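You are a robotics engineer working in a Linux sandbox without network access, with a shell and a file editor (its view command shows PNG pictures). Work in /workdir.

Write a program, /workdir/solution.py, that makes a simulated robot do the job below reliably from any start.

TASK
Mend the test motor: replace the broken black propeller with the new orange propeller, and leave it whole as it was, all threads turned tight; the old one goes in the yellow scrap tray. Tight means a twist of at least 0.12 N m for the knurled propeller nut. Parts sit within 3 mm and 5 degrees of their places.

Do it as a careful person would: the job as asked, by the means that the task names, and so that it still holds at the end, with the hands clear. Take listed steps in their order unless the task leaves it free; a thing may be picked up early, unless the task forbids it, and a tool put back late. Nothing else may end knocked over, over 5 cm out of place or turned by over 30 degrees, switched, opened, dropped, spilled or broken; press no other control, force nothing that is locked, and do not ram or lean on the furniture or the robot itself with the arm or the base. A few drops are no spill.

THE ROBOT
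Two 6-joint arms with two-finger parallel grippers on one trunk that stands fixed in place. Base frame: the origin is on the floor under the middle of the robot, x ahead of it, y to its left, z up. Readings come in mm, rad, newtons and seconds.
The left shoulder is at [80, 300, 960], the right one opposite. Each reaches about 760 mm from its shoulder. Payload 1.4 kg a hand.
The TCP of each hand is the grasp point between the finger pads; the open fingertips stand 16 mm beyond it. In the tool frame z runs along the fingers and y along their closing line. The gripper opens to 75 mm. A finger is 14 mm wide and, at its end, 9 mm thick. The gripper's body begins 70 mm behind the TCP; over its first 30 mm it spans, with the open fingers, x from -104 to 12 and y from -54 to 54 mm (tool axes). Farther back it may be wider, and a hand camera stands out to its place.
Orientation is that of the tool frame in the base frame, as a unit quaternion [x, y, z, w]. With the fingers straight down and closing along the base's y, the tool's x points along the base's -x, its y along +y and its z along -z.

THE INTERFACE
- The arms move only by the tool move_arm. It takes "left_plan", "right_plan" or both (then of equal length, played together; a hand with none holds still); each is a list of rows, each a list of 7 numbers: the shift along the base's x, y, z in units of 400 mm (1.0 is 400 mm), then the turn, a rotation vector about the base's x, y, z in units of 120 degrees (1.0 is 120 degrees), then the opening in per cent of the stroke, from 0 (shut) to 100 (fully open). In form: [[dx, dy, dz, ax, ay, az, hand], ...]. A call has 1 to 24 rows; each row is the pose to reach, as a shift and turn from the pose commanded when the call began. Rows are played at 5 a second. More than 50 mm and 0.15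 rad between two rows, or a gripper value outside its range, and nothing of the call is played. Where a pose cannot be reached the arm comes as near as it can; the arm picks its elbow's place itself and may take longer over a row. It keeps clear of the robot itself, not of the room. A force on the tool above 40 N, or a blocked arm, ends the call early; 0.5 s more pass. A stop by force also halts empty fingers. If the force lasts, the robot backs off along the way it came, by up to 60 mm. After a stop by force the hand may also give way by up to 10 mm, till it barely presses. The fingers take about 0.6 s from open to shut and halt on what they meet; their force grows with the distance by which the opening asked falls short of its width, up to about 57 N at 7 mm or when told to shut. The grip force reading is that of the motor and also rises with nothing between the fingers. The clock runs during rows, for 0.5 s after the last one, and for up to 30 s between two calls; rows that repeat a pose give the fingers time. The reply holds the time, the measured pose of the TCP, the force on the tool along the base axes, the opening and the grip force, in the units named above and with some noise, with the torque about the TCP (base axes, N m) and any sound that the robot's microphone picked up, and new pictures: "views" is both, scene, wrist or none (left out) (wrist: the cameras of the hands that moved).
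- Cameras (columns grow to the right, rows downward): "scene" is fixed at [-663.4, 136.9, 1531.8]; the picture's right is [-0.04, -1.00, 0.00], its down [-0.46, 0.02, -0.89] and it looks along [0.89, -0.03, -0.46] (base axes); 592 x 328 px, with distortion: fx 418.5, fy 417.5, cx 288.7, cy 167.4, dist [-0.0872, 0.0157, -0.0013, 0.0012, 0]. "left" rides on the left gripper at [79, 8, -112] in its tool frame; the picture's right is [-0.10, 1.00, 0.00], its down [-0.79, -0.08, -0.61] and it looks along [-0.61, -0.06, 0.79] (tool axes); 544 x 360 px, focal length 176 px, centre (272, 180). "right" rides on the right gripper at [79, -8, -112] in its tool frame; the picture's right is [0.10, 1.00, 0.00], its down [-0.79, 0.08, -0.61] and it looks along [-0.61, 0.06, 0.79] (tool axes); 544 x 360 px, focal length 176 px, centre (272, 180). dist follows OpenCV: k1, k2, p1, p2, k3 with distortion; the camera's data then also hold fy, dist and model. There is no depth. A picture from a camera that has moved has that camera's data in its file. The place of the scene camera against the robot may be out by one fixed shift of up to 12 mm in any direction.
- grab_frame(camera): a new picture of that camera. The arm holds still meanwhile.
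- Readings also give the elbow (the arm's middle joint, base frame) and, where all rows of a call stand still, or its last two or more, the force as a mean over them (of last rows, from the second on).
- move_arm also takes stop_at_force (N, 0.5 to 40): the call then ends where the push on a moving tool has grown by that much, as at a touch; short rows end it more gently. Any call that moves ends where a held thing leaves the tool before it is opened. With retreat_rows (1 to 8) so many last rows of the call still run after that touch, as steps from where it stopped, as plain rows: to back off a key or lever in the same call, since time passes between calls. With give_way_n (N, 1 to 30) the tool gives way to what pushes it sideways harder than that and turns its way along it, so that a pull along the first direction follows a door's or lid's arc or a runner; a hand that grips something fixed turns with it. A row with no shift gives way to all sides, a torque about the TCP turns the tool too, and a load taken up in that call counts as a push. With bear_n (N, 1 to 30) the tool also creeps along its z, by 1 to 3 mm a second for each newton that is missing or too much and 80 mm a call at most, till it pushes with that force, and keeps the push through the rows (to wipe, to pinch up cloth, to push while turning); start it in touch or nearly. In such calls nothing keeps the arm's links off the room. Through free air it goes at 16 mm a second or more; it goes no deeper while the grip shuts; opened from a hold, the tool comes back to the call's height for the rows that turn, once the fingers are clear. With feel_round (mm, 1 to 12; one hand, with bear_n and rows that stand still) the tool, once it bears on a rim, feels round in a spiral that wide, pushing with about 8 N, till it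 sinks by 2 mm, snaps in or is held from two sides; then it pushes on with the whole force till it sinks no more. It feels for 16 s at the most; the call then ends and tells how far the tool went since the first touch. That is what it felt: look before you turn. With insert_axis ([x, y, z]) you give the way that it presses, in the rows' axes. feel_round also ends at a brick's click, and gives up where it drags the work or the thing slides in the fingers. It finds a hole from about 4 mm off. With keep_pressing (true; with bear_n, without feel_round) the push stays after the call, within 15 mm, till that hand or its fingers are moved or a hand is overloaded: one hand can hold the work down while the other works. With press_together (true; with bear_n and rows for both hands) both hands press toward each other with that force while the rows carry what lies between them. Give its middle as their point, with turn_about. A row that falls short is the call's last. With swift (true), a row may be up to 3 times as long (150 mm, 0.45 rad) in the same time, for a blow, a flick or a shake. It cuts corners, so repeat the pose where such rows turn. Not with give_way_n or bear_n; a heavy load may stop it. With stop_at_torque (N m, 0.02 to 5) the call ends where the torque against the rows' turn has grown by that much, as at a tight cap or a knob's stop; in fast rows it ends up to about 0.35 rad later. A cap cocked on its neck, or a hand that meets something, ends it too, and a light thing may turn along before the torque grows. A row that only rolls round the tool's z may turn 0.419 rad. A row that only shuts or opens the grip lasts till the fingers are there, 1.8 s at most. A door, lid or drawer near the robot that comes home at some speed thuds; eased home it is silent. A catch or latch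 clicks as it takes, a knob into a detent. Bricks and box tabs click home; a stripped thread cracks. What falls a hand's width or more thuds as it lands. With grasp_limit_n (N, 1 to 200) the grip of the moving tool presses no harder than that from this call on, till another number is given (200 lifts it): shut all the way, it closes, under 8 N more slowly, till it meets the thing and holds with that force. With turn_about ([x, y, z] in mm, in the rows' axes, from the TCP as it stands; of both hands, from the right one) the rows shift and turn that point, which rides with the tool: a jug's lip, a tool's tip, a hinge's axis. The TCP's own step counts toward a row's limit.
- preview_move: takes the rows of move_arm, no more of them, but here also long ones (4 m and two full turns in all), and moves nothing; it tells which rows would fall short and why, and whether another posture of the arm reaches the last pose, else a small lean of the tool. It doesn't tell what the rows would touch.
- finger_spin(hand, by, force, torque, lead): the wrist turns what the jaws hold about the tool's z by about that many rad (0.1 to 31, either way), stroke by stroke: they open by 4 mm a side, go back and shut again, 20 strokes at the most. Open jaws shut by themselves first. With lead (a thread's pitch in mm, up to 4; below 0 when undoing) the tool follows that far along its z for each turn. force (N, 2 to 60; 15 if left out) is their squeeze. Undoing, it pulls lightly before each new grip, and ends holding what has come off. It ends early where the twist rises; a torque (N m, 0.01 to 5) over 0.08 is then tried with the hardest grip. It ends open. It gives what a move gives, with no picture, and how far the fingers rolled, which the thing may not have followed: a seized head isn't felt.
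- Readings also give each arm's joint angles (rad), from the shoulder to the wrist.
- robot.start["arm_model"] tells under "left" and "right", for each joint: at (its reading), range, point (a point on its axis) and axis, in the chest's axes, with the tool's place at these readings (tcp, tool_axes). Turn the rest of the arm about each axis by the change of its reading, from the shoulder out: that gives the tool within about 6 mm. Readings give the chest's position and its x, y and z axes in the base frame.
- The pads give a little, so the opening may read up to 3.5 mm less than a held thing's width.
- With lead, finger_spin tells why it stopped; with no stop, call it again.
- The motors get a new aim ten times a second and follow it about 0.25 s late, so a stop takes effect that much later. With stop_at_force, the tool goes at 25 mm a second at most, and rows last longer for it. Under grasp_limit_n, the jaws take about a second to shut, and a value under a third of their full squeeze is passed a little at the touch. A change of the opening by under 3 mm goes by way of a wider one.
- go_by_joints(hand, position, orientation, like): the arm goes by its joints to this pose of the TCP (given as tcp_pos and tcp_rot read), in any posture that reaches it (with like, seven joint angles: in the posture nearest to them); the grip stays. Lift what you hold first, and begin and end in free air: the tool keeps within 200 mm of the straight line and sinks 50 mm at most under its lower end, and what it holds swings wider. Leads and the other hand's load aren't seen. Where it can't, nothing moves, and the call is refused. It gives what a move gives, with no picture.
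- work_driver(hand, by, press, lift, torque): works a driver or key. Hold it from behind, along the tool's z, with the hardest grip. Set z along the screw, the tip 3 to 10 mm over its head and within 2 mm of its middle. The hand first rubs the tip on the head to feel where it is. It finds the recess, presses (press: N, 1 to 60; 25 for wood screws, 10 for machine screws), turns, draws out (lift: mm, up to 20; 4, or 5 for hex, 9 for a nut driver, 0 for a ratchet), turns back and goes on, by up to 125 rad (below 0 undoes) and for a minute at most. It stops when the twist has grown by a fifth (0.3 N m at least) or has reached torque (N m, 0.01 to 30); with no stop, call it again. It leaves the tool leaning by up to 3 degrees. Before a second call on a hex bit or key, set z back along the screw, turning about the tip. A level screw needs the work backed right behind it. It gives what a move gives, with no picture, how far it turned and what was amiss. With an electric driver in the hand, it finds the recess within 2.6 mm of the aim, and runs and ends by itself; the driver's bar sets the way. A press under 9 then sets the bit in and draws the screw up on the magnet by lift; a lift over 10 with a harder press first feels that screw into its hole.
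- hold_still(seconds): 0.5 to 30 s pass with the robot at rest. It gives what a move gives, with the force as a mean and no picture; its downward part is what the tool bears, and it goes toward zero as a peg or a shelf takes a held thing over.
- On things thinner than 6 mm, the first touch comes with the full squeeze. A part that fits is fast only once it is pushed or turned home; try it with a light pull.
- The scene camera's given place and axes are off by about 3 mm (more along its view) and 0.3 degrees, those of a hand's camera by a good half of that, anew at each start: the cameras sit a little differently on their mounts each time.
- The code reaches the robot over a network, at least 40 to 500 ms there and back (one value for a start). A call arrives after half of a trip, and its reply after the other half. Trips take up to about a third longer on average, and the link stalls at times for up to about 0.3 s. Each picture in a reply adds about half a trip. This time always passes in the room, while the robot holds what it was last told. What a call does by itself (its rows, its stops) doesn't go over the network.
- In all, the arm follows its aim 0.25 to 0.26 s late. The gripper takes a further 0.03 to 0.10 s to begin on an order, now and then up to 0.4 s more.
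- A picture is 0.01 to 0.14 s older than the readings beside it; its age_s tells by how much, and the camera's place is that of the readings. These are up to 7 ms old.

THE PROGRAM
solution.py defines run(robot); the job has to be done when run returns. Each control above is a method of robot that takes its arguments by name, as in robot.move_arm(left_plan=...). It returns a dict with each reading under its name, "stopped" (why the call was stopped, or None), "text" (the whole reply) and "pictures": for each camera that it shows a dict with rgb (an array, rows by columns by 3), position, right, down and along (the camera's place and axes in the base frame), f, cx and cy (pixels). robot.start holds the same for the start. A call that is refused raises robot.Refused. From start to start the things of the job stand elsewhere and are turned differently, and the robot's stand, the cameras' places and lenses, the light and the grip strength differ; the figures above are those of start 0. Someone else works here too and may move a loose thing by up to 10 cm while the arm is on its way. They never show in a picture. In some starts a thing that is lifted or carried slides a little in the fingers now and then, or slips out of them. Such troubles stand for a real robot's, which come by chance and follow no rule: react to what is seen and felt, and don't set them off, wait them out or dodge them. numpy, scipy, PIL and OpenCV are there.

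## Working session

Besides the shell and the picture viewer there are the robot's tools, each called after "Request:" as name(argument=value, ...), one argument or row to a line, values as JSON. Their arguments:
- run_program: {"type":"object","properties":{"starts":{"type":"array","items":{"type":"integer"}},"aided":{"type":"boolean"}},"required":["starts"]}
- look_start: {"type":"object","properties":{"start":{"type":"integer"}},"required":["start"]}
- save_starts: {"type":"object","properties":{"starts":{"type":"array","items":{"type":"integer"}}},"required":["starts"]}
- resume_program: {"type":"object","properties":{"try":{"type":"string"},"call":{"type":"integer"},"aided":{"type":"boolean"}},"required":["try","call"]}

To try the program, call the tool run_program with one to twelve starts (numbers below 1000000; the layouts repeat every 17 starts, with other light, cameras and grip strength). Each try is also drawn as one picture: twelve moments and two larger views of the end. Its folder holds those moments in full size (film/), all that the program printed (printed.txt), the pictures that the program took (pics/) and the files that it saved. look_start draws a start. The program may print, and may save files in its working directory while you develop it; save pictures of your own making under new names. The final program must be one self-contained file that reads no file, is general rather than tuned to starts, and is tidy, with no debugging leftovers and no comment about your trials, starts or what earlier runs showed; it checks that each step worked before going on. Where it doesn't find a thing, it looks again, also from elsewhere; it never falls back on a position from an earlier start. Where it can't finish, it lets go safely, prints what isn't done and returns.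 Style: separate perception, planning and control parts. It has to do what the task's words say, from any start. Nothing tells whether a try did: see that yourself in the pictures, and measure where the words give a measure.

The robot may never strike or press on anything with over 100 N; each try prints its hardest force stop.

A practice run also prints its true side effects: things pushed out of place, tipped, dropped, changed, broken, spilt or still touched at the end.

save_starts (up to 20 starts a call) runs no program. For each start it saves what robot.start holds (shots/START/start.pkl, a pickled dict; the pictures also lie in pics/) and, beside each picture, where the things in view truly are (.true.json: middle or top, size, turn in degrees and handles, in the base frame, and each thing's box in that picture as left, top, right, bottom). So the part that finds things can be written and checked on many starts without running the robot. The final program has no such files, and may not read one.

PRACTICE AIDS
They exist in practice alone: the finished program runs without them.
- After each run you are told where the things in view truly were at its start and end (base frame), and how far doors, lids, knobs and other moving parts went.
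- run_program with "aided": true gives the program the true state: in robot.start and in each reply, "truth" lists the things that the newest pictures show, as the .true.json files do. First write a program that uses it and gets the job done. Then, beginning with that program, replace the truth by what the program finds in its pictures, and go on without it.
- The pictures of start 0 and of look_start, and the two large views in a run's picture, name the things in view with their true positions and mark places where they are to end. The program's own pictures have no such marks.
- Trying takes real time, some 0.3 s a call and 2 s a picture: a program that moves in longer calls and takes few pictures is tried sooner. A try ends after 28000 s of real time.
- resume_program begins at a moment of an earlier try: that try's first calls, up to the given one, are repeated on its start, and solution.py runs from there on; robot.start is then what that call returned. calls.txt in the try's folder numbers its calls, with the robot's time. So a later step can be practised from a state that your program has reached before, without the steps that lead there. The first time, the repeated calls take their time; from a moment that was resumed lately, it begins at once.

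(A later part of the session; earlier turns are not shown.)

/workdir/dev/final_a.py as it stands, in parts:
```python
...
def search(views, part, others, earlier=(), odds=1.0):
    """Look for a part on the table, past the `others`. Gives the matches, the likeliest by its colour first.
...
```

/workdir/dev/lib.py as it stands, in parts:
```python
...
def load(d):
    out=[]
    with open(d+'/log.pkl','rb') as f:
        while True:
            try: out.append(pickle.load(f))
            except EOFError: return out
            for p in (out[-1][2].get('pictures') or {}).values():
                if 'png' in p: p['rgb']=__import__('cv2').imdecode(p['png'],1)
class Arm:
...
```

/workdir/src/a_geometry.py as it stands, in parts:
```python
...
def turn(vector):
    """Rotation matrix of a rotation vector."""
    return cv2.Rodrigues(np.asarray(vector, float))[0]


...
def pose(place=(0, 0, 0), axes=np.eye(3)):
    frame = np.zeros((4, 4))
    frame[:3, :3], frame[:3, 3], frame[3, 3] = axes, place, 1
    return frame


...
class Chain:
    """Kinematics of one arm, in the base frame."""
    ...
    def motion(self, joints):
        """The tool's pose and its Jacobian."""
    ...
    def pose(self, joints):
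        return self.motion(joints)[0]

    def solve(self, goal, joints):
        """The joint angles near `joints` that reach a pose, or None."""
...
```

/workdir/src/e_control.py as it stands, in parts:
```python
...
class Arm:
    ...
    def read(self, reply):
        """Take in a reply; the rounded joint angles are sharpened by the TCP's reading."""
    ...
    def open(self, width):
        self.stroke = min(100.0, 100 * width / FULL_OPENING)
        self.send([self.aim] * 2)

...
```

View /workdir/runs/044_start32/film.png

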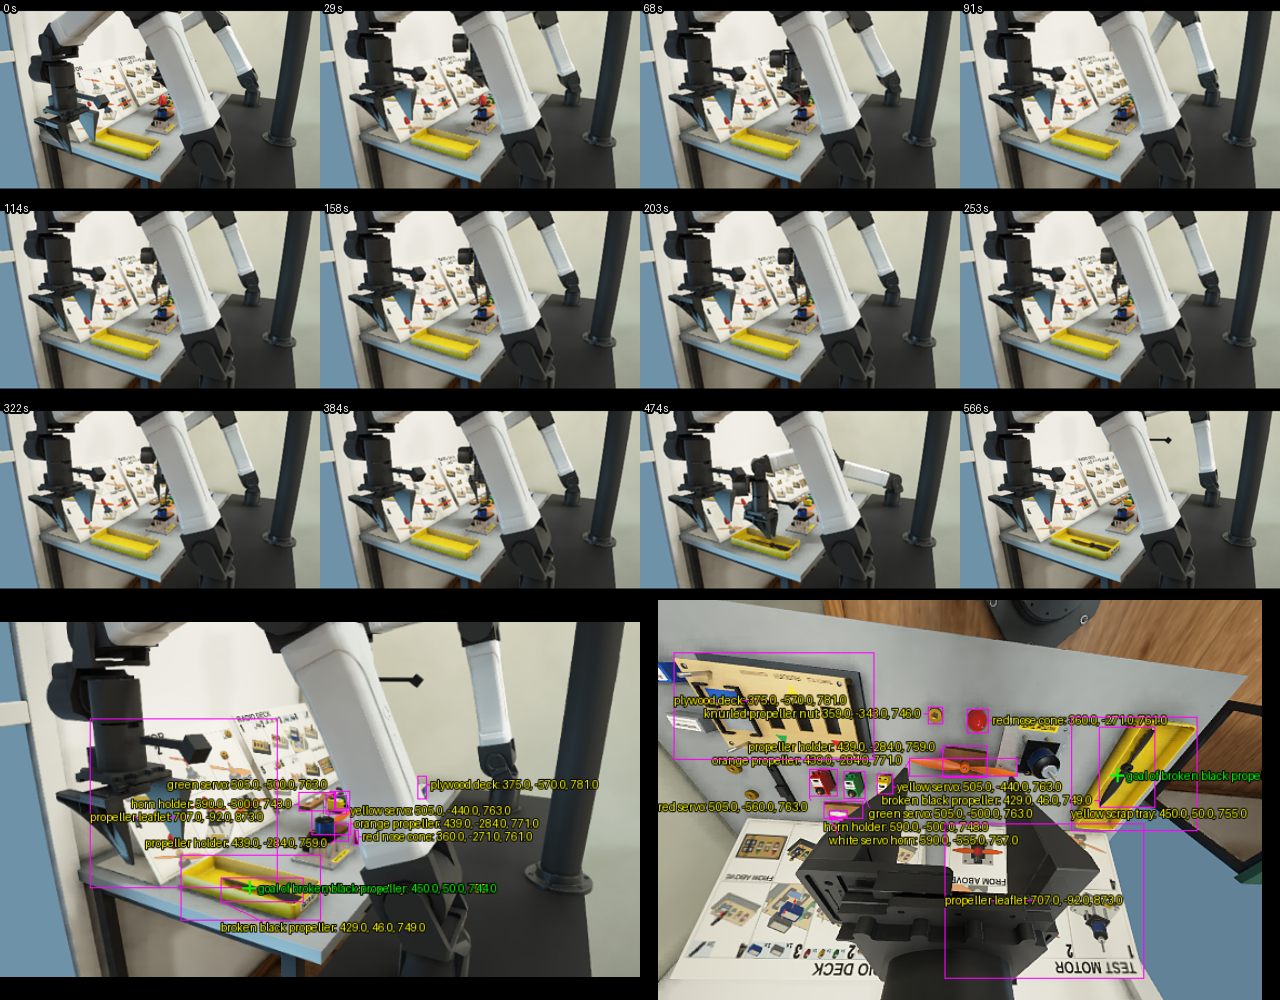

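```bash
cd /workdir/dev; cat > j3.py <<'E'
"""j3.py RUN a b: measured joints, my aim minus measured, and the motors' aim minus measured as reckoned from the force"""
from core import *
np.set_printoptions(suppress=True,precision=2,linewidth=200)
L=load('../runs/'+sys.argv[1]);a,b=int(sys.argv[2]),int(sys.argv[3]);side='left' if any('left_plan' in l[1] for l in L[a:b]) else 'right'
ch=Chain(L[0][2],side);T=ch.pose(ch.home);q=ch.home
for i,(n,kw,r) in enumerate(L[:b+1]):
    m=np.array(r[side+'_joint angles'])[Chain.JOINTS]
    if side+'_plan' in kw:
        row=np.array(kw[side+'_plan'][-1]);T=pose(T[:3,3]+400*row[:3],turn(row[3:6]*np.radians(120))@T[:3,:3])
        if r['stopped']: T=ch.pose(m)
    if n=='go_by_joints': T=pose(kw['position'],Rotation.from_quat(kw['orientation']).as_matrix())
    s=ch.solve(T,m);q=m if s is None else s
    J=ch.motion(m)[1];tau=-(J[:3].T@r[side+'_contact_force']/1e3+J[3:].T@r[side+'_moment'])
    if i>=a: print(i,n[:2],len(kw.get(side+'_plan',[])),m,np.round((q-m)*1e3).astype(int),np.round(tau/Arm.STIFFNESS*1e3).astype(int),np.round(r[side+'_tcp_pos']),[l[:90] for l in r['text'].split('\n') if not l.startswith(('left','right','chest','t:','picture','truth'))][:2])
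E
python j3.py 044_start32 212 246
```

```text
212 mo 2 [0.74 1.18 0.71 1.12 1.57 0.68] [ 0  9 -6  2  2  2] [ -1 -13 -16 -97  -3  13] [418.  67. 797.] []
213 mo 11 [0.74 1.2  0.52 1.29 1.57 0.68] [  0  14 -13  12   2   2] [   0   -5  -11 -108   -1   15] [420.  68. 837.] []
214 go 0 [0.74 1.2  0.52 1.29 1.57 0.68] [-1 -8  8  2  0  0] [ 0  5  7 57  2 -9] [420.  69. 836.] []
215 mo 7 [0.74 0.96 0.62 1.27 1.56 0.68] [-4 -8 21  0 -6 -4] [ -2   7  11  91   7 -14] [423.  69. 930.] []
216 mo 6 [0.72 1.   0.51 1.32 1.57 1.04] [ -4   9  -9 123   5  13] [ -5 -18 -18 -97   1  22] [436.  84. 944.] []
217 mo 2 [0.73 1.02 0.46 1.3  1.57 1.04] [ -1 -27  47  18  -5   0] [-1  8  9 68  4 -8] [444.  91. 948.] []
218 go 0 [0.72 1.02 0.48 1.29 1.57 1.03] [  1  -1 -15  10  -2   2] [  1  -9  -8 -52  -8  13] [444.  91. 944.] []
219 mo 4 [0.72 1.   0.5  1.33 1.56 1.04] [  1 -15   4 124   1   7] [ -2  -4  -4 -15   1   9] [435.  84. 942.] []
220 mo 2 [0.73 1.   0.5  1.31 1.57 1.04] [ -3   6 -12  29  -7   3] [  -1  -16  -19 -140  -12   27] [438.  88. 948.] []
221 go 0 [0.72 1.01 0.5  1.3  1.57 1.04] [  2 -10   3   5  -2   2] [-1 -2  1 25  0 -5] [441.  88. 944.] []
222 mo 4 [0.72 0.98 0.55 1.34 1.57 1.05] [  1   5 -23 106  -1   3] [-4 -9 -3 33  5  0] [428.  78. 944.] []
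223 mo 3 [0.73 0.97 0.54 1.33 1.57 1.04] [  4  34 -44 119   5  -3] [  -7  -13  -18 -125    6   25] [430.  80. 947.] []
224 mo 2 [0.73 1.01 0.51 1.33 1.57 1.04] [  2   1 -14 126   3  -3] [ 0 -7 -4 -2 -5  7] [434.  84. 938.] []
225 mo 1 [0.73 1.01 0.51 1.33 1.57 1.04] [  2   1 -14 126   3  -3] [  5  -2   0  22 -17   2] [434.  84. 938.] []
226 mo 24 [ 0.85  1.01  0.5   1.36  1.58 -0.62] [  6 -10   5  91   4  -7] [ 6 -5  3 75 -9  4] [418.  71. 935.] []
227 mo 9 [ 0.9   1.    0.5   1.37  1.58 -1.18] [  6  -7  13 109   4  -8] [ 10  -6  -6 -33 -13 -13] [424.  90. 943.] []
228 mo 3 [ 0.9   1.01  0.48  1.36  1.58 -1.18] [  4   5  -1 128   1  -4] [   2  -20  -20 -117   10  -29] [427.  94. 946.] []
229 mo 2 [ 0.9   1.03  0.43  1.34  1.59 -1.18] [ 0 -8 18 62 -2  0] [ 4  2  3 30 -6  4] [436. 102. 951.] []
230 go 0 [ 0.9   1.03  0.43  1.33  1.59 -1.19] [ 1 -4  0  5 -2  2] [ 0  1  3 39 -4 11] [437. 102. 949.] []
231 mo 24 [0.77 0.99 0.54 1.35 1.58 0.49] [-5 -6 -5 72 -3 10] [  3  -5  -7 -44 -13  15] [412.  68. 934.] []
232 mo 9 [0.73 0.98 0.55 1.34 1.57 1.05] [ -6  -4   4 103  -3   7] [-8 -3 -3 -9 13  9] [426.  77. 940.] []
233 mo 3 [0.72 0.95 0.57 1.34 1.57 1.05] [ -4  39 -53 109   1  -1] [  -2  -17  -21 -138   -5   27] [424.  74. 946.] []
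234 mo 1 [0.72 0.95 0.57 1.34 1.57 1.05] [ -4  39 -51 109   1  -1] [  -4  -13  -19 -140   -1   29] [425.  74. 946.] []
235 mo 24 [ 0.85  1.    0.51  1.36  1.58 -0.61] [  5  -3   8  77   1 -10] [ 4  3  4 35 -6  0] [416.  69. 936.] []
236 mo 9 [ 0.9   1.02  0.47  1.36  1.58 -1.17] [  6 -16  40 101   2  -8] [ 5  4  6 61 -7  1] [428.  94. 943.] []
237 mo 2 [ 0.89  1.04  0.42  1.33  1.58 -1.17] [  0 -11  34  47  -5   2] [  0  -6  -4 -13   4  -4] [438. 103. 950.] []
238 go 0 [ 0.89  1.04  0.41  1.31  1.58 -1.18] [ 2 -1  9 15 -2  2] [   7   -7  -13 -117  -14  -23] [442. 106. 954.] []
239 mo 24 [0.76 0.93 0.69 1.33 1.55 0.48] [ -4 -10  -3   1  -4  10] [ -1   9  20 174   1  -9] [398.  53. 926.] []
240 mo 9 [0.72 0.9  0.75 1.33 1.55 1.04] [ -4 -13  -1   4   1   9] [ -4   7  16 131  18 -21] [403.  56. 926.] []
241 mo 2 [0.72 0.89 0.72 1.33 1.55 1.05] [3 9 2 4 9 6] [  -2   -8  -14 -106    1   23] [406.  62. 935.] []
242 mo 1 [0.72 0.89 0.72 1.33 1.55 1.05] [3 9 2 4 9 6] [  -4   -5  -12 -100    6   17] [406.  62. 935.] []
243 mo 24 [ 0.85  0.96  0.6   1.38  1.57 -0.62] [  6  15 -19  48   7  -6] [   2  -16  -20 -132    7  -19] [403.  55. 928.] []
244 mo 9 [ 0.9   1.02  0.48  1.37  1.59 -1.17] [  3  -8  30 104   4  -9] [  8   5   8  69 -16   5] [424.  92. 938.] []
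245 mo 3 [ 0.9   0.98  0.54  1.38  1.59 -1.18] [ -3  27 -23 102  -1  -7] [ -8 -10  -9 -41  28 -15] [419.  81. 941.] []
246 mo 1 [ 0.9   0.98  0.54  1.38  1.59 -1.18] [ -3  27 -23 102  -1  -7] [  4   2  -3 -42 -11 -12] [419.  81. 941.] []
```

```bash
cd /workdir/dev; python - <<'E'
from core import *
import glob,os,re
np.set_printoptions(suppress=True,precision=2,linewidth=200)
for run in sorted(glob.glob('../runs/04[24]_start*')):
    if not os.path.exists(run+'/log.pkl'): continue
    L=load(run);txt=open(run+'/out.txt').read()
    m=re.search(r'^\s*(\d+)\s+\d+\s+took nose cone',txt,re.M);i=int(m.group(1))
    side='left' if 'left_plan' in L[i][1] else 'right'
    q=np.array(L[i][2][side+'_joint angles'])[Chain.JOINTS]
    ch=Chain(L[0][2],side);T=ch.pose(ch.home);worst=[]
    for k,(n,kw,r) in enumerate(L):
        mm=np.array(r[side+'_joint angles'])[Chain.JOINTS]
        if side+'_plan' in kw:
            row=np.array(kw[side+'_plan'][-1]);T=pose(T[:3,3]+400*row[:3],turn(row[3:6]*np.radians(120))@T[:3,:3])
            if r['stopped']: T=ch.pose(mm)
        if n=='go_by_joints': T=pose(kw['position'],Rotation.from_quat(kw['orientation']).as_matrix())
        if mm[3]>1.25:
            s=ch.solve(T,mm)
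            if s is not None: worst.append((s[3],mm[3],mm[5]))
    W=np.array(worst or [(0,0,0)]);j=np.argsort(-(W[:,0]-W[:,1]))[:2]
    print(run[8:],side,'pitch offset %.3f'%(q[1]+q[2]+q[3]-np.pi),'max cmd %.2f max got %.2f'%(W[:,0].max(),W[:,1].max()),W[j].ravel())
E
```

```text
042_start17 left pitch offset -0.002 max cmd 1.55 max got 1.52 [ 1.55  1.49 -0.49  1.38  1.31 -1.51]
042_start18 right pitch offset -0.021 max cmd 1.50 max got 1.51 [ 1.49  1.46 -0.88  1.35  1.33 -0.49]
042_start19 right pitch offset -0.042 max cmd 1.46 max got 1.46 [1.46 1.45 0.3  1.37 1.36 0.02]
042_start20 right pitch offset -0.049 max cmd 1.44 max got 1.40 [1.44 1.4  0.58 1.32 1.3  0.25]
042_start21 left pitch offset -0.021 max cmd 1.52 max got 1.50 [ 1.33  1.31 -0.82  1.43  1.42  1.84]
042_start22 right pitch offset 0.035 max cmd 1.52 max got 1.51 [ 1.38  1.36 -1.06  1.38  1.36 -1.06]
042_start23 left pitch offset 0.015 max cmd 1.52 max got 1.51 [ 1.44  1.42  0.01  1.5   1.48 -0.16]
042_start24 right pitch offset -0.027 max cmd 1.38 max got 1.38 [ 1.38  1.38 -0.03  1.27  1.27 -0.01]
042_start25 right pitch offset 0.029 max cmd 1.52 max got 1.52 [1.42 1.4  1.34 1.42 1.4  1.34]
042_start26 left pitch offset -0.049 max cmd 1.45 max got 1.45 [ 1.33  1.32 -0.83  1.34  1.33 -1.11]
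042_start27 right pitch offset -0.051 max cmd 1.49 max got 1.47 [1.49 1.47 0.23 1.49 1.47 0.23]
042_start29 left pitch offset -0.048 max cmd 1.36 max got 1.35 [ 1.35  1.32  0.15  1.27  1.25 -0.01]
044_start120 right pitch offset -0.021 max cmd 1.52 max got 1.51 [ 1.52  1.5  -0.84  1.49  1.47 -0.93]
044_start22 right pitch offset 0.033 max cmd 1.52 max got 1.52 [ 1.36  1.35 -1.51  1.36  1.35 -1.51]
044_start28 right pitch offset -0.051 max cmd 1.52 max got 1.50 [ 1.51  1.48 -0.    1.51  1.48 -0.  ]
044_start29 left pitch offset -0.040 max cmd 1.53 max got 1.51 [ 1.52  1.49 -0.12  1.52  1.49 -0.12]
044_start30 right pitch offset 0.047 max cmd 1.52 max got 1.53 [ 1.32  1.29 -1.49  1.32  1.29 -1.49]
044_start31 right pitch offset -0.046 max cmd 1.52 max got 1.50 [ 1.41  1.39 -0.92  1.41  1.39 -0.92]
044_start32 right pitch offset -0.110 max cmd 1.48 max got 1.38 [ 1.48  1.36 -1.18  1.45  1.33  1.04]
044_start33 right pitch offset -0.030 max cmd 1.50 max got 1.51 [1.29 1.27 1.1  1.29 1.27 1.1 ]
044_start34 left pitch offset -0.006 max cmd 1.51 max got 1.51 [ 1.28  1.26 -0.01  1.33  1.32  2.  ]
044_start37 right pitch offset -0.062 max cmd 1.50 max got 1.46 [1.5  1.44 1.14 1.5  1.44 1.14]
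044_start40 left pitch offset 0.016 max cmd 1.51 max got 1.51 [ 1.32  1.31  0.    1.31  1.3  -1.08]
044_start41 right pitch offset -0.028 max cmd 1.46 max got 1.47 [1.27 1.26 1.62 1.27 1.26 1.62]
```

```bash
cd /workdir; cat src/c_perception.py
```

```text
# =============================================================================
# Perception
# =============================================================================

# A shape fitted to a picture: its pose, what the picture tells about that pose
# (an information matrix), the share of its outline that was found, and in how many points.
Match = namedtuple("Match", "pose information score count", defaults=(np.zeros((6, 6)), 0.0, 0))

# The table round the stand, as a grid of cells.
CELL = 2.0
GRID = np.moveaxis(np.mgrid[-400:400:CELL, -400:400:CELL], 0, -1)


def cells_of(points):
    """The grid's indices under some points."""
    cells = np.clip(np.round((points[..., :2] - GRID[0, 0]) / CELL).astype(int), 0, len(GRID) - 1)
    return cells[..., 0], cells[..., 1]


def hull(pixels):
    return cv2.convexHull(pixels.astype(np.float32), returnPoints=False)[:, 0]


def grown(mask, pixels):
    return cv2.dilate(mask.astype(np.uint8), np.ones((2 * pixels + 1, 2 * pixels + 1))) > 0


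def camera_pose(picture):
    axes = np.c_[picture["right"], picture["down"], picture["along"]]
    return pose(picture["position"], turn(rotvec(axes)))


class View:
    """A picture of a hand camera, with the camera's pose and what the hand hides."""

    def __init__(self, picture, camera):
        self.rgb, self.camera = picture["rgb"], camera
        self.focal, self.centre = picture["f"], np.array([picture["cx"], picture["cy"]]) - 0.5
        self.size = np.array(self.rgb.shape[1::-1])
        self.hidden = np.zeros(self.rgb.shape[:2], bool)
        self.shows_stand = False

    @cached_property
    def colours(self):
        """Red, green and blue, balanced on the grey parts of the picture."""
        image = self.rgb.astype(np.float32)
        value = image.mean(2)
        grey = (value > 90) & (image.max(2) < 245) & (np.ptp(image, axis=2) < 0.25 * value)
        if grey.sum() > 500:
            image /= np.median(image[grey] / value[grey][:, None], axis=0)
        return image.transpose(2, 0, 1)

    @cached_property
    def cues(self):
        red, green, blue = self.colours
        value = (red + green + blue) / 3
        return {"bright": value, "dark": -value, "red": red - green, "orange": red - 0.7 * blue,
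                "yellow": (red + green) / 2 - blue, "brass": 0.9 * green - 0.4 * red - blue}

    @cached_property
    def masks(self):
        red, green, blue = self.colours
        return {"red": (green < 0.5 * red) & (green - blue < 0.14 * red) & (red > 60),
                "orange": (green < 0.68 * red) & (green - blue > 0.14 * red) & (blue < 0.42 * red) & (red > 110),
                "yellow": (blue < 0.7 * green) & (green > 0.62 * red) & (red > 50),
                "brass": (green - blue > 0.32 * red) & (green > 0.62 * red) & (green < 1.1 * red),
                "dark": (red < 90) & (green < 90) & (blue < 100)}

    def mask(self, colour):
        """The pixels of one colour."""
        return self.masks[colour] & ~self.hidden

    def blobs(self, colour, least):
        """Middle and area of each patch of a colour, the largest first."""
        _, _, stats, middles = cv2.connectedComponentsWithStats(self.mask(colour).astype(np.uint8))
        found = [(middle, area) for middle, area in zip(middles[1:], stats[1:, 4]) if area >= least]
        return sorted(found, key=lambda blob: -blob[1])

    def area(self, shape):
        mask = np.zeros(self.hidden.shape, np.uint8)
        for piece in shape:
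            self.paint(mask, piece.points)
        return mask > 0

    def covered(self, frame, shape, colour):
        """The share of a shape's picture that shows a colour."""
        area = self.area(placed(frame, shape))
        return self.mask(colour)[area].sum() / max(area.sum(), 1)

    def lacks(self, part, place, others):
        """Whether a part's place is in plain sight, past the `others`, and the part is not there."""
        area = self.area(placed(place, part.shape))
        free = area & ~self.hidden & ~self.area(others)
        middle = carry(place, part.middle)
        return (self.inside(self.project(middle)) and self.local(middle)[2] > 50 and free.sum() > 0.6 * area.sum()
                and self.mask(part.colour)[free].mean() < 0.15)

    def without(self, shape):
        """The same view with a shape's picture counted as hidden."""
        view = copy(self)
        view.hidden = self.hidden | grown(self.area(shape), 1)
        return view

    def hide_hand(self, tool, side, opening):
        mask = np.zeros(self.hidden.shape, np.uint8)
        for finger in finger_outlines(side, opening):
            root = [[8, finger[-1, 1], -70], [8, finger[0, 1], -72], [-100, finger[-1, 1], -50]]
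            self.paint(mask, carry(tool, np.r_[finger, root]))
        body = np.r_[box(12, 12, -64, 64, -88, -70), box(-104, -104, -64, 64, -88, -48)]
        self.paint(mask, carry(tool, body))
        self.hidden |= grown(mask, 2)

    def paint(self, mask, points, value=1, border=1):
        pixels = self.project(points)
        polygon = np.round(pixels[hull(pixels)] * 8).astype(np.int32)
        cv2.fillPoly(mask, [polygon], value, shift=3)
        cv2.polylines(mask, [polygon], True, value, border, shift=3)

    def local(self, points):
        return carry(inverse(self.camera), points)

    def project(self, points):
        seen = self.local(points)
        return seen[..., :2] / np.maximum(seen[..., 2:], 5) * self.focal + self.centre

    def ray(self, pixel):
        return self.camera[:3, :3] @ unit(np.r_[(pixel - self.centre) / self.focal, 1])

    def on_plane(self, pixel, height):
        """Where a pixel's ray meets a level plane."""
        ray = self.ray(pixel)
        return self.camera[:3, 3] + ray * (height - self.camera[2, 3]) / min(ray[2], -0.05)

    def inside(self, pixels):
        return ((pixels >= 3) & (pixels < self.size - 4)).all(-1)

    def sample(self, image, pixels):
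        pixels = pixels.astype(np.float32)
        return cv2.remap(image, pixels[..., 0], pixels[..., 1], cv2.INTER_LINEAR,
                         borderMode=cv2.BORDER_REPLICATE)

    def from_above(self, image, height):
        """An image laid out on the grid at a height, and the cells that are in sight."""
        points = np.dstack([GRID, np.full(GRID.shape[:2], height)])
        pixels = self.project(points)
        seen = self.inside(pixels) & (self.local(points)[..., 2] > 30)
        seen &= self.sample(self.hidden.astype(np.float32), pixels) == 0
        return self.sample(image.astype(np.float32), pixels), seen

    def outline(self, frame, shape):
        """Points on a shape's visible outline, their outward normals in the picture and their cues."""
        layers = np.zeros(self.hidden.shape, np.uint8)
        found = [(np.zeros((0, 3)), np.zeros((0, 2)), np.zeros(0, int))]
        for layer, piece in enumerate(shape, 1):
            points = carry(frame, piece.points)
            depth, pixels = self.local(points)[:, 2], self.project(points)
            if depth.min() < 10:
                continue
            self.paint(layers, points, layer, border=3)
            if piece.cue is None:
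                continue
            if piece.line:
                way = 1 if cv2.contourArea(pixels.astype(np.float32), True) > 0 else -1
                order = np.arange(len(points))[::way]
            else:
                order = np.r_[hull(pixels), hull(pixels)[0]]
            sides = np.diff(pixels[order], axis=0)
            lengths = norm(sides)
            ends = np.r_[0, np.cumsum(lengths)]
            along = np.arange(1.0, ends[-1], 2.0)
            side = np.searchsorted(ends, along, "right") - 1
            share = (along - ends[side]) / lengths[side]
            off_corner = (lengths[side] < 8) | (np.minimum(share, 1 - share) * lengths[side] > 1.5)
            side, share = side[off_corner], share[off_corner]
            first, second = order[side], order[side + 1]
            share = share / (share + (1 - share) * depth[second] / depth[first])
            found.append((piece.points[first] + (piece.points[second] - piece.points[first]) * share[:, None],
                          sides[side, ::-1] * [1, -1] / lengths[side, None], np.full(len(side), layer)))
        points, normals, layer = map(np.concatenate, zip(*found))
        pixels = np.round(self.project(carry(frame, points))).astype(int)
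        layers[self.hidden] = 255
        seen = self.inside(pixels)
        seen[seen] = layers[pixels[seen, 1], pixels[seen, 0]] <= layer[seen]
        return points[seen], normals[seen], np.array([shape[k - 1].cue for k in layer[seen]])

    def edges(self, pixels, normals, cues, reach):
        """Distance along each normal to the nearest good edge, and that edge's strength."""
        steps = np.arange(-reach - 1, reach + 1.01, 0.25)
        lines = pixels[:, None] + steps[:, None] * normals[:, None]
        aside = 0.8 * normals[:, None, ::-1] * [1, -1]
        profile = np.zeros(lines.shape[:2])
        for cue in set(cues):
            own = cues == cue
            profile[own] = np.mean([self.sample(self.cues[cue], lines[own] + k * aside[own])
                                    for k in (-1, 0, 1)], axis=0)
        fall, steps = profile[:, :-6] - profile[:, 6:], steps[3:-3]
        peaks = np.zeros_like(fall)
        peaks[:, 1:-1] = fall[:, 1:-1] * ((fall[:, 1:-1] >= fall[:, :-2]) & (fall[:, 1:-1] > fall[:, 2:]))
        best = (peaks * np.exp(-0.5 * (steps / reach) ** 2)).argmax(1)[:, None]
        strength = np.take_along_axis(peaks, best, 1)
        near = np.clip(best + np.arange(-4, 5), 0, len(steps) - 1)
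        weights = np.maximum(np.take_along_axis(fall, near, 1) - 0.7 * strength, 0) + 1e-6
        return (weights * steps[near]).sum(1) / weights.sum(1), strength[:, 0]

    def slide(self, frame, shape, reach):
        """Shift a shape across the picture, by up to `reach` pixels, to where it fits best."""
        points, normals, cues = self.outline(frame, shape)
        if len(points) < 8:
            return frame
        pixels = self.project(carry(frame, points))
        steps = np.arange(-reach, reach + 0.1, 1.5)
        shifts = np.stack(np.meshgrid(steps, steps), -1).reshape(-1, 2)
        support = np.zeros(len(shifts))
        for cue in set(cues):
            moved, out = pixels[cues == cue, None] + shifts, 1.5 * normals[cues == cue, None]
            fall = self.sample(self.cues[cue], moved - out) - self.sample(self.cues[cue], moved + out)
            support += np.clip(fall - 6, 0, 30).sum(0)
        shift = shifts[(support * (1 - 0.1 * (norm(shifts) / reach) ** 2)).argmax()]
        depth = self.local(carry(frame, points))[:, 2].mean()
        return pose(self.camera[:3, :2] @ shift * depth / self.focal) @ frame

    def fit(self, guess, shape, doubt, start=None, reaches=(5, 3, 2, 2), swell=(-0.2, 0.25)):
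        """Fit a shape's outline to the picture.

        `doubt` is the covariance of `guess`, in its own axes. Light and blur make an
        outline swell or shrink; `swell` gives the mean and spread of that, in pixels.
        """
        frame, wider = guess if start is None else start, swell[0]
        prior = block_diag(np.linalg.inv(doubt), swell[1] ** -2)
        for reach in reaches:
            points, normals, cues = self.outline(frame, shape)
            if len(points) < 8:
                return Match(frame)
            pixels = self.project(carry(frame, points))
            distance, strength = self.edges(pixels, normals, cues, reach)
            goals = pixels + distance[:, None] * normals
            for scale in (reach / 2, reach / 4, reach / 4):
                seen = self.local(carry(frame, points))
                miss = ((goals - self.project(carry(frame, points))) * normals).sum(1) - wider
                pull = np.c_[normals, -(normals * seen[:, :2]).sum(1) / seen[:, 2]] * self.focal / seen[:, 2:]
                pull = pull @ self.camera[:3, :3].T @ frame[:3, :3]
                slopes = np.c_[pull, np.cross(points, pull), np.ones(len(points))]
                weights = np.clip((strength - 5) / 15, 0, 1) / (1 + (miss / scale) ** 2)
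                information = slopes.T @ (slopes * weights[:, None])
                push = slopes.T @ (weights * miss) - prior @ np.r_[twist(inverse(guess) @ frame), wider - swell[0]]
                step = np.linalg.solve(information + prior, push)
                frame, wider = frame @ nudge(step[:6]), wider + step[6]
        found = (np.abs(miss) < 0.8) & (strength > 8)
        blurred = np.outer(information[:6, 6], information[:6, 6]) / (information + prior)[6, 6]
        return Match(frame, information[:6, :6] - blurred, found.mean(), found.sum())


def best(matches):
    return max(matches, key=lambda match: match.score, default=Match(None))


def measure_mount(picture, mount, side, opening):
    """The camera's true pose on the hand, from how it sees the fingers."""
    shape = [Piece(finger, "dark", True) for finger in finger_outlines(side, opening)]
    doubt = spread(2, 2, 2, 0.002, 0.002, 0.002)
    return inverse(View(picture, mount).fit(np.eye(4), shape, doubt, None, (8, 5, 3, 2), (0, 0.01)).pose) @ mount


def find_stand(view):
    """The motor stand in the base frame, from a red patch that may be its nose cone."""
    shape = STAND + placed(level(UP * CONE.seat), CONE.shape)
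    middle, matches = CONE.seat + CONE.middle[2], []
    for pixel, area in view.blobs("red", 40):
        cone = view.on_plane(pixel, TABLE_HEIGHT + middle)
        size = np.sqrt(area) * view.local(cone)[2] / view.focal
        if not (20 < size < 55 and norm(cone[:2]) < 800):
            continue
        for yaw in np.radians(np.arange(0, 360, 15)):
            guess = level(cone - UP * middle, yaw)
            match = view.fit(guess, shape, spread(20, 20, 20, 0.06, 0.06, 0.15),
                             view.slide(guess, STAND, 12), (8, 5, 3, 2))
            if view.covered(match.pose, [LABEL], "yellow") > 0.3:
                matches.append(match)
    return best(matches)


def recognise(view, part, guess, doubt, reach=12):
    """Fit a part where it is expected. The score is 0 unless its colour is there too."""
    match = best([view.fit(guess, part.shape, doubt),
                  view.fit(guess, part.shape, doubt, view.slide(guess, part.shape, reach), (8, 5, 3, 2, 2))])
    if match.count < 12 or view.covered(match.pose, part.shape, part.colour) < 0.3:
        return Match(guess)
    return match


def footprint(frame, shape, cells):
    """How far each cell of a square grid round the origin lies from under a shape."""
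    outside = np.ones((cells, cells), np.uint8)
    for piece in placed(frame, shape):
        corners = piece.points[:, 1::-1] / CELL + cells // 2
        cv2.fillConvexPoly(outside, np.round(corners[hull(corners)]).astype(np.int32), 0)
    return CELL * cv2.distanceTransform(outside, cv2.DIST_L2, 5)


def colour_map(views, colour, height):
    """For each cell at a height, the share of the views that show a colour there."""
    layers = [view.from_above(view.mask(colour), height) for view in views]
    return sum(shown * seen for shown, seen in layers) / (0.5 + sum(seen for _, seen in layers))


def likely_places(views, part, height, earlier, odds):
    """Where the views show more of a part's colour than the `earlier` ones, in its outline as it stands at a height."""
    share, former = (colour_map(group, part.colour, height + part.middle[2]) for group in (views, earlier))
    share = np.maximum(share - former, 0)
    yaws, answers = part.yaws(np.radians(5)), []
    for yaw in yaws:
        away = footprint(level(0, yaw), part.shape, 2 * int(norm(part.points).max() / CELL) + 15)
        under, around = away == 0, (away > 4) & (away < 13)
        answers.append(cv2.filter2D(share, -1, under / under.sum() - 0.7 * around / around.sum()))
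    answer = np.max(answers, axis=0) * odds
    for _ in range(4):
        cell = np.unravel_index(answer.argmax(), answer.shape)
        if answer[cell] > 0.1:
            yield level([*GRID[cell], height], yaws[np.argmax([layer[cell] for layer in answers])])
        answer[norm(GRID - GRID[cell]) < 25 + 0.25 * part.points[:, 0].max()] = 0


def patches(views, part, place):
    """For each view, the pixels of a part at a place and those of its colour round there."""
    for view in views:
        area = view.area(placed(place, part.shape))
        yield view, area & ~view.hidden, view.mask(part.colour) & grown(area, 5)


def overlap(views, part, place):
    """How well a part at a place covers the patches of its colour there, over all views."""
    both, either = 0, 1
    for _, area, colour in patches(views, part, place):
        both, either = both + np.count_nonzero(area & colour), either + np.count_nonzero(area | colour)
    return both / either


def centred(views, part, place):
    """A place shifted along the table to the middle of the patches of a part's colour."""
    shift, total, height = np.zeros(3), 1, carry(place, part.middle)[2]
    for view, area, colour in patches(views, part, place):
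        weight = np.count_nonzero(area & colour)
        if weight:
            seen, drawn = (cv2.findNonZero(mask.astype(np.uint8)).mean((0, 1)) for mask in (colour, area))
            shift, total = shift + weight * (view.on_plane(seen, height) - view.on_plane(drawn, height)), total + weight
    return pose(shift / total) @ place


def ways_to_lie(views, part, place):
    """The poses in which a part may have come to rest where it would stand at `place`."""
    if part is TRAY:
        return [place]
    if part.period:
        turns = [turn([0, pitch, 0]) @ turn([roll, 0, 0])
                 for pitch in (0, -0.12, 0.12, -0.3, 0.3) for roll in (0, -0.6, 0.6, -part.topple, part.topple)]
        return [place] + [raised(place, step - place[2, 3]) @ part.resting(axes)
                          for axes in turns for step in (0, BASE_HEIGHT)]
    turns = [np.eye(3)] + [turn(UP * yaw) @ turn([part.topple, 0, 0]) for yaw in np.radians(np.arange(0, 360, 20))]
    return [centred(views, part, raised(place, step) @ part.resting(axes))
            for axes in turns for step in (ground(place[:3, 3]), HOLDER_FOOT)]


def confirm(views, part, guess):
    """Refine a guess over several views. The score is that of the second best of them."""
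    tilts = (0.03, 0.03, 0.08) if part is TRAY else (0.15, 0.05, 0.08) if part.period else (0.05, 0.05, 0.25)
    doubt = in_own_axes(level(0, -heading(guess[:, 0])) @ guess, spread(8, 8, 3, *tilts))
    play = spread(1.5, 1.5, 1, 0.01, 0.01, 0.01)
    scores = []
    for view in 2 * views:
        match = recognise(view, part, guess, doubt + play, reach=6)
        if match.score > 0.5:
            step = twist(inverse(guess) @ match.pose)
            if step @ np.linalg.solve(doubt + play, step) < 25:
                guess, doubt = match.pose, np.linalg.inv(np.linalg.inv(doubt + play) + match.information)
            else:
                match = Match(guess)
        scores.append(match.score)
    return Match(part.facing(guess, UP), score=sorted([0.0] + scores[len(views):])[-2])


def find_on_shaft(views, part):
    """A part on the shaft, however it is turned."""
    doubt = spread(1, 1, 2, 0.01, 0.01, 0.15)
    guesses = product((part.seat, part.seat + 5), part.yaws(np.radians(15)))
    matches = [views[-1].fit(level(UP * height, yaw), part.shape, doubt, reaches=(8, 5, 3, 2))
               for height, yaw in guesses]
    place = max(matches, key=lambda match: match.count).pose
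    return best([confirm(views, part, place @ level(0, yaw)) for yaw in (0, np.pi)])


def search(views, part, others, earlier=(), odds=1.0):
    """Look for a part on the table, past the `others`. Gives the matches, the likeliest by its colour first.

    What looks like it but already shows in the `earlier` views is something else.
    `odds` tells for each cell how likely the part is to lie there.
    """
    views, guesses = [view.without(others) for view in views], []
    heights = (0, HOLDER_HEIGHT) if part in (OLD, NEW) else (0,)
    for height in heights:
        for place in likely_places(views, part, height, earlier, odds):
            ranked = [(overlap(views, part, guess), guess) for guess in ways_to_lie(views, part, place)]
            guesses += sorted(ranked, key=lambda option: -option[0])[:3]
    guesses.sort(key=lambda option: -option[0])
    least = 0.3 if part.period else 0.55
    matches = [confirm(views, part, guess) for share, guess in guesses[:10] if share > least - 0.15]
    return [match for match in matches
            if overlap(views, part, match.pose) > least and overlap(earlier, part, match.pose) < 0.27
            and -7 < carry(match.pose, part.points)[:, 2].min() < max(heights) + HOLDER_FOOT + 6]


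def bare_table(views):
    """The cells in which some view shows smooth table top, of the same grey as round the stand."""
    ring = (norm(GRID) > 85) & (norm(GRID) < 130)
    bare = np.zeros(GRID.shape[:2], bool)
    for view in views:
        image = np.log(cv2.GaussianBlur(view.colours.transpose(1, 2, 0).copy(), (0, 0), 1) + 20)
        rough = cv2.morphologyEx(image, cv2.MORPH_GRADIENT, np.ones((3, 3))).max(2)
        layers, seen = view.from_above(np.dstack([image, rough]), 0.0)
        if (ring & seen).sum() > 500:
            shade = layers[..., :3] - np.median(layers[ring & seen, :3], axis=0)
            bare |= seen & (layers[..., 3] < 0.06) & (np.ptp(shade, axis=2) < 0.1) & (np.abs(shade[..., 1]) < 0.4)
    bare = cv2.medianBlur(bare.astype(np.uint8), 5) & (footprint(np.eye(4), STAND, len(GRID)) > 0)
    _, patches = cv2.connectedComponents(cv2.morphologyEx(bare, cv2.MORPH_OPEN, np.ones((3, 3))), connectivity=4)
    return (patches > 0) & np.isin(patches, patches[ring])


class Calibration:
    """Where a hand truly is, in the frame of the stand.

    The offsets of the six joint readings, the stand's place and yaw and a shift of
    the hand on its wrist are estimated from sights of the stand, those from
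    postures like the present one counting most.
    """

    DOUBT = np.array([0.012, 0.012, 0.012, 0.06, 0.06, 0.06, 40, 40, 10, 0.1, 1.5, 1.5, 2.5])

    def __init__(self, chain, mount, stand=np.eye(4)):
        self.chain, self.mount, self.sights = chain, mount, []
        self.prior = np.r_[np.zeros(6), stand[:3, 3], heading(stand[:, 0]), np.zeros(3)]
        self.values = self.prior.copy()
        self.covariance = spread(*self.DOUBT)

    @property
    def base(self):
        return inverse(level(self.values[6:9], self.values[9]))

    @property
    def trunk(self):
        """The frame of the robot's body. The offsets turn the hand, but hardly move its TCP."""
        home = self.chain.home
        return self.base @ pose((self.chain.pose(home + self.offsets) - self.chain.pose(home))[:3, 3])

    @property
    def offsets(self):
        return self.values[:6]

    def tool(self, joints):
        return self.base @ self.chain.pose(joints + self.offsets) @ pose(self.values[10:])

    def joints(self, tool, near):
        """The readings at which the tool has a pose, or None."""
        joints = self.chain.solve(inverse(self.base) @ tool @ pose(-self.values[10:]), near + self.offsets)
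        return None if joints is None else joints - self.offsets

    def slopes(self, joints):
        """How the camera moves about the stand's origin as each estimated value grows."""
        tool, jacobian = self.chain.motion(joints + self.offsets)
        axes = self.base[:3, :3]
        spins = axes @ jacobian[3:]
        shifts = axes @ jacobian[:3] + np.cross(carry(self.base, tool[:3, 3]), spins.T).T
        return np.block([[shifts, -axes, np.zeros((3, 1)), axes @ tool[:3, :3]],
                         [spins, np.zeros((3, 3)), -UP[:, None], np.zeros((3, 3))]])

    def doubt(self, joints):
        """Covariance of the stand's apparent pose in a new picture."""
        slopes = self.slopes(joints)
        return (slopes @ self.covariance @ slopes.T + slopes[:, :6] @ slopes[:, :6].T * 0.006 ** 2
                + spread(0.5, 0.5, 0.5, 0.002, 0.002, 0.002))

    def add(self, joints, camera, match):
        """Take in where the stand was seen by a camera that was thought to be at `camera`."""
        self.sights.append((joints, inverse(camera) @ match.pose, match.information))
        for _ in range(3):
            information = np.diag(self.DOUBT ** -2.0)
            push = information @ (self.prior - self.values)
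            for age, (posture, stand, told) in enumerate(reversed(self.sights)):
                slopes = self.slopes(posture)
                play = 0.0003 + 0.0025 * np.sqrt(age) + 0.004 * min(norm(posture - joints), 1)
                noise = slopes[:, :6] @ slopes[:, :6].T * play ** 2 + spread(0.1, 0.1, 0.1, 1e-3, 1e-3, 1e-3)
                weight = told @ np.linalg.inv(np.eye(6) + noise @ told)
                information += slopes.T @ weight @ slopes
                push -= slopes.T @ weight @ twist(self.tool(posture) @ self.mount @ stand)
            self.covariance = np.linalg.inv(information)
            self.values = self.values + self.covariance @ push
```

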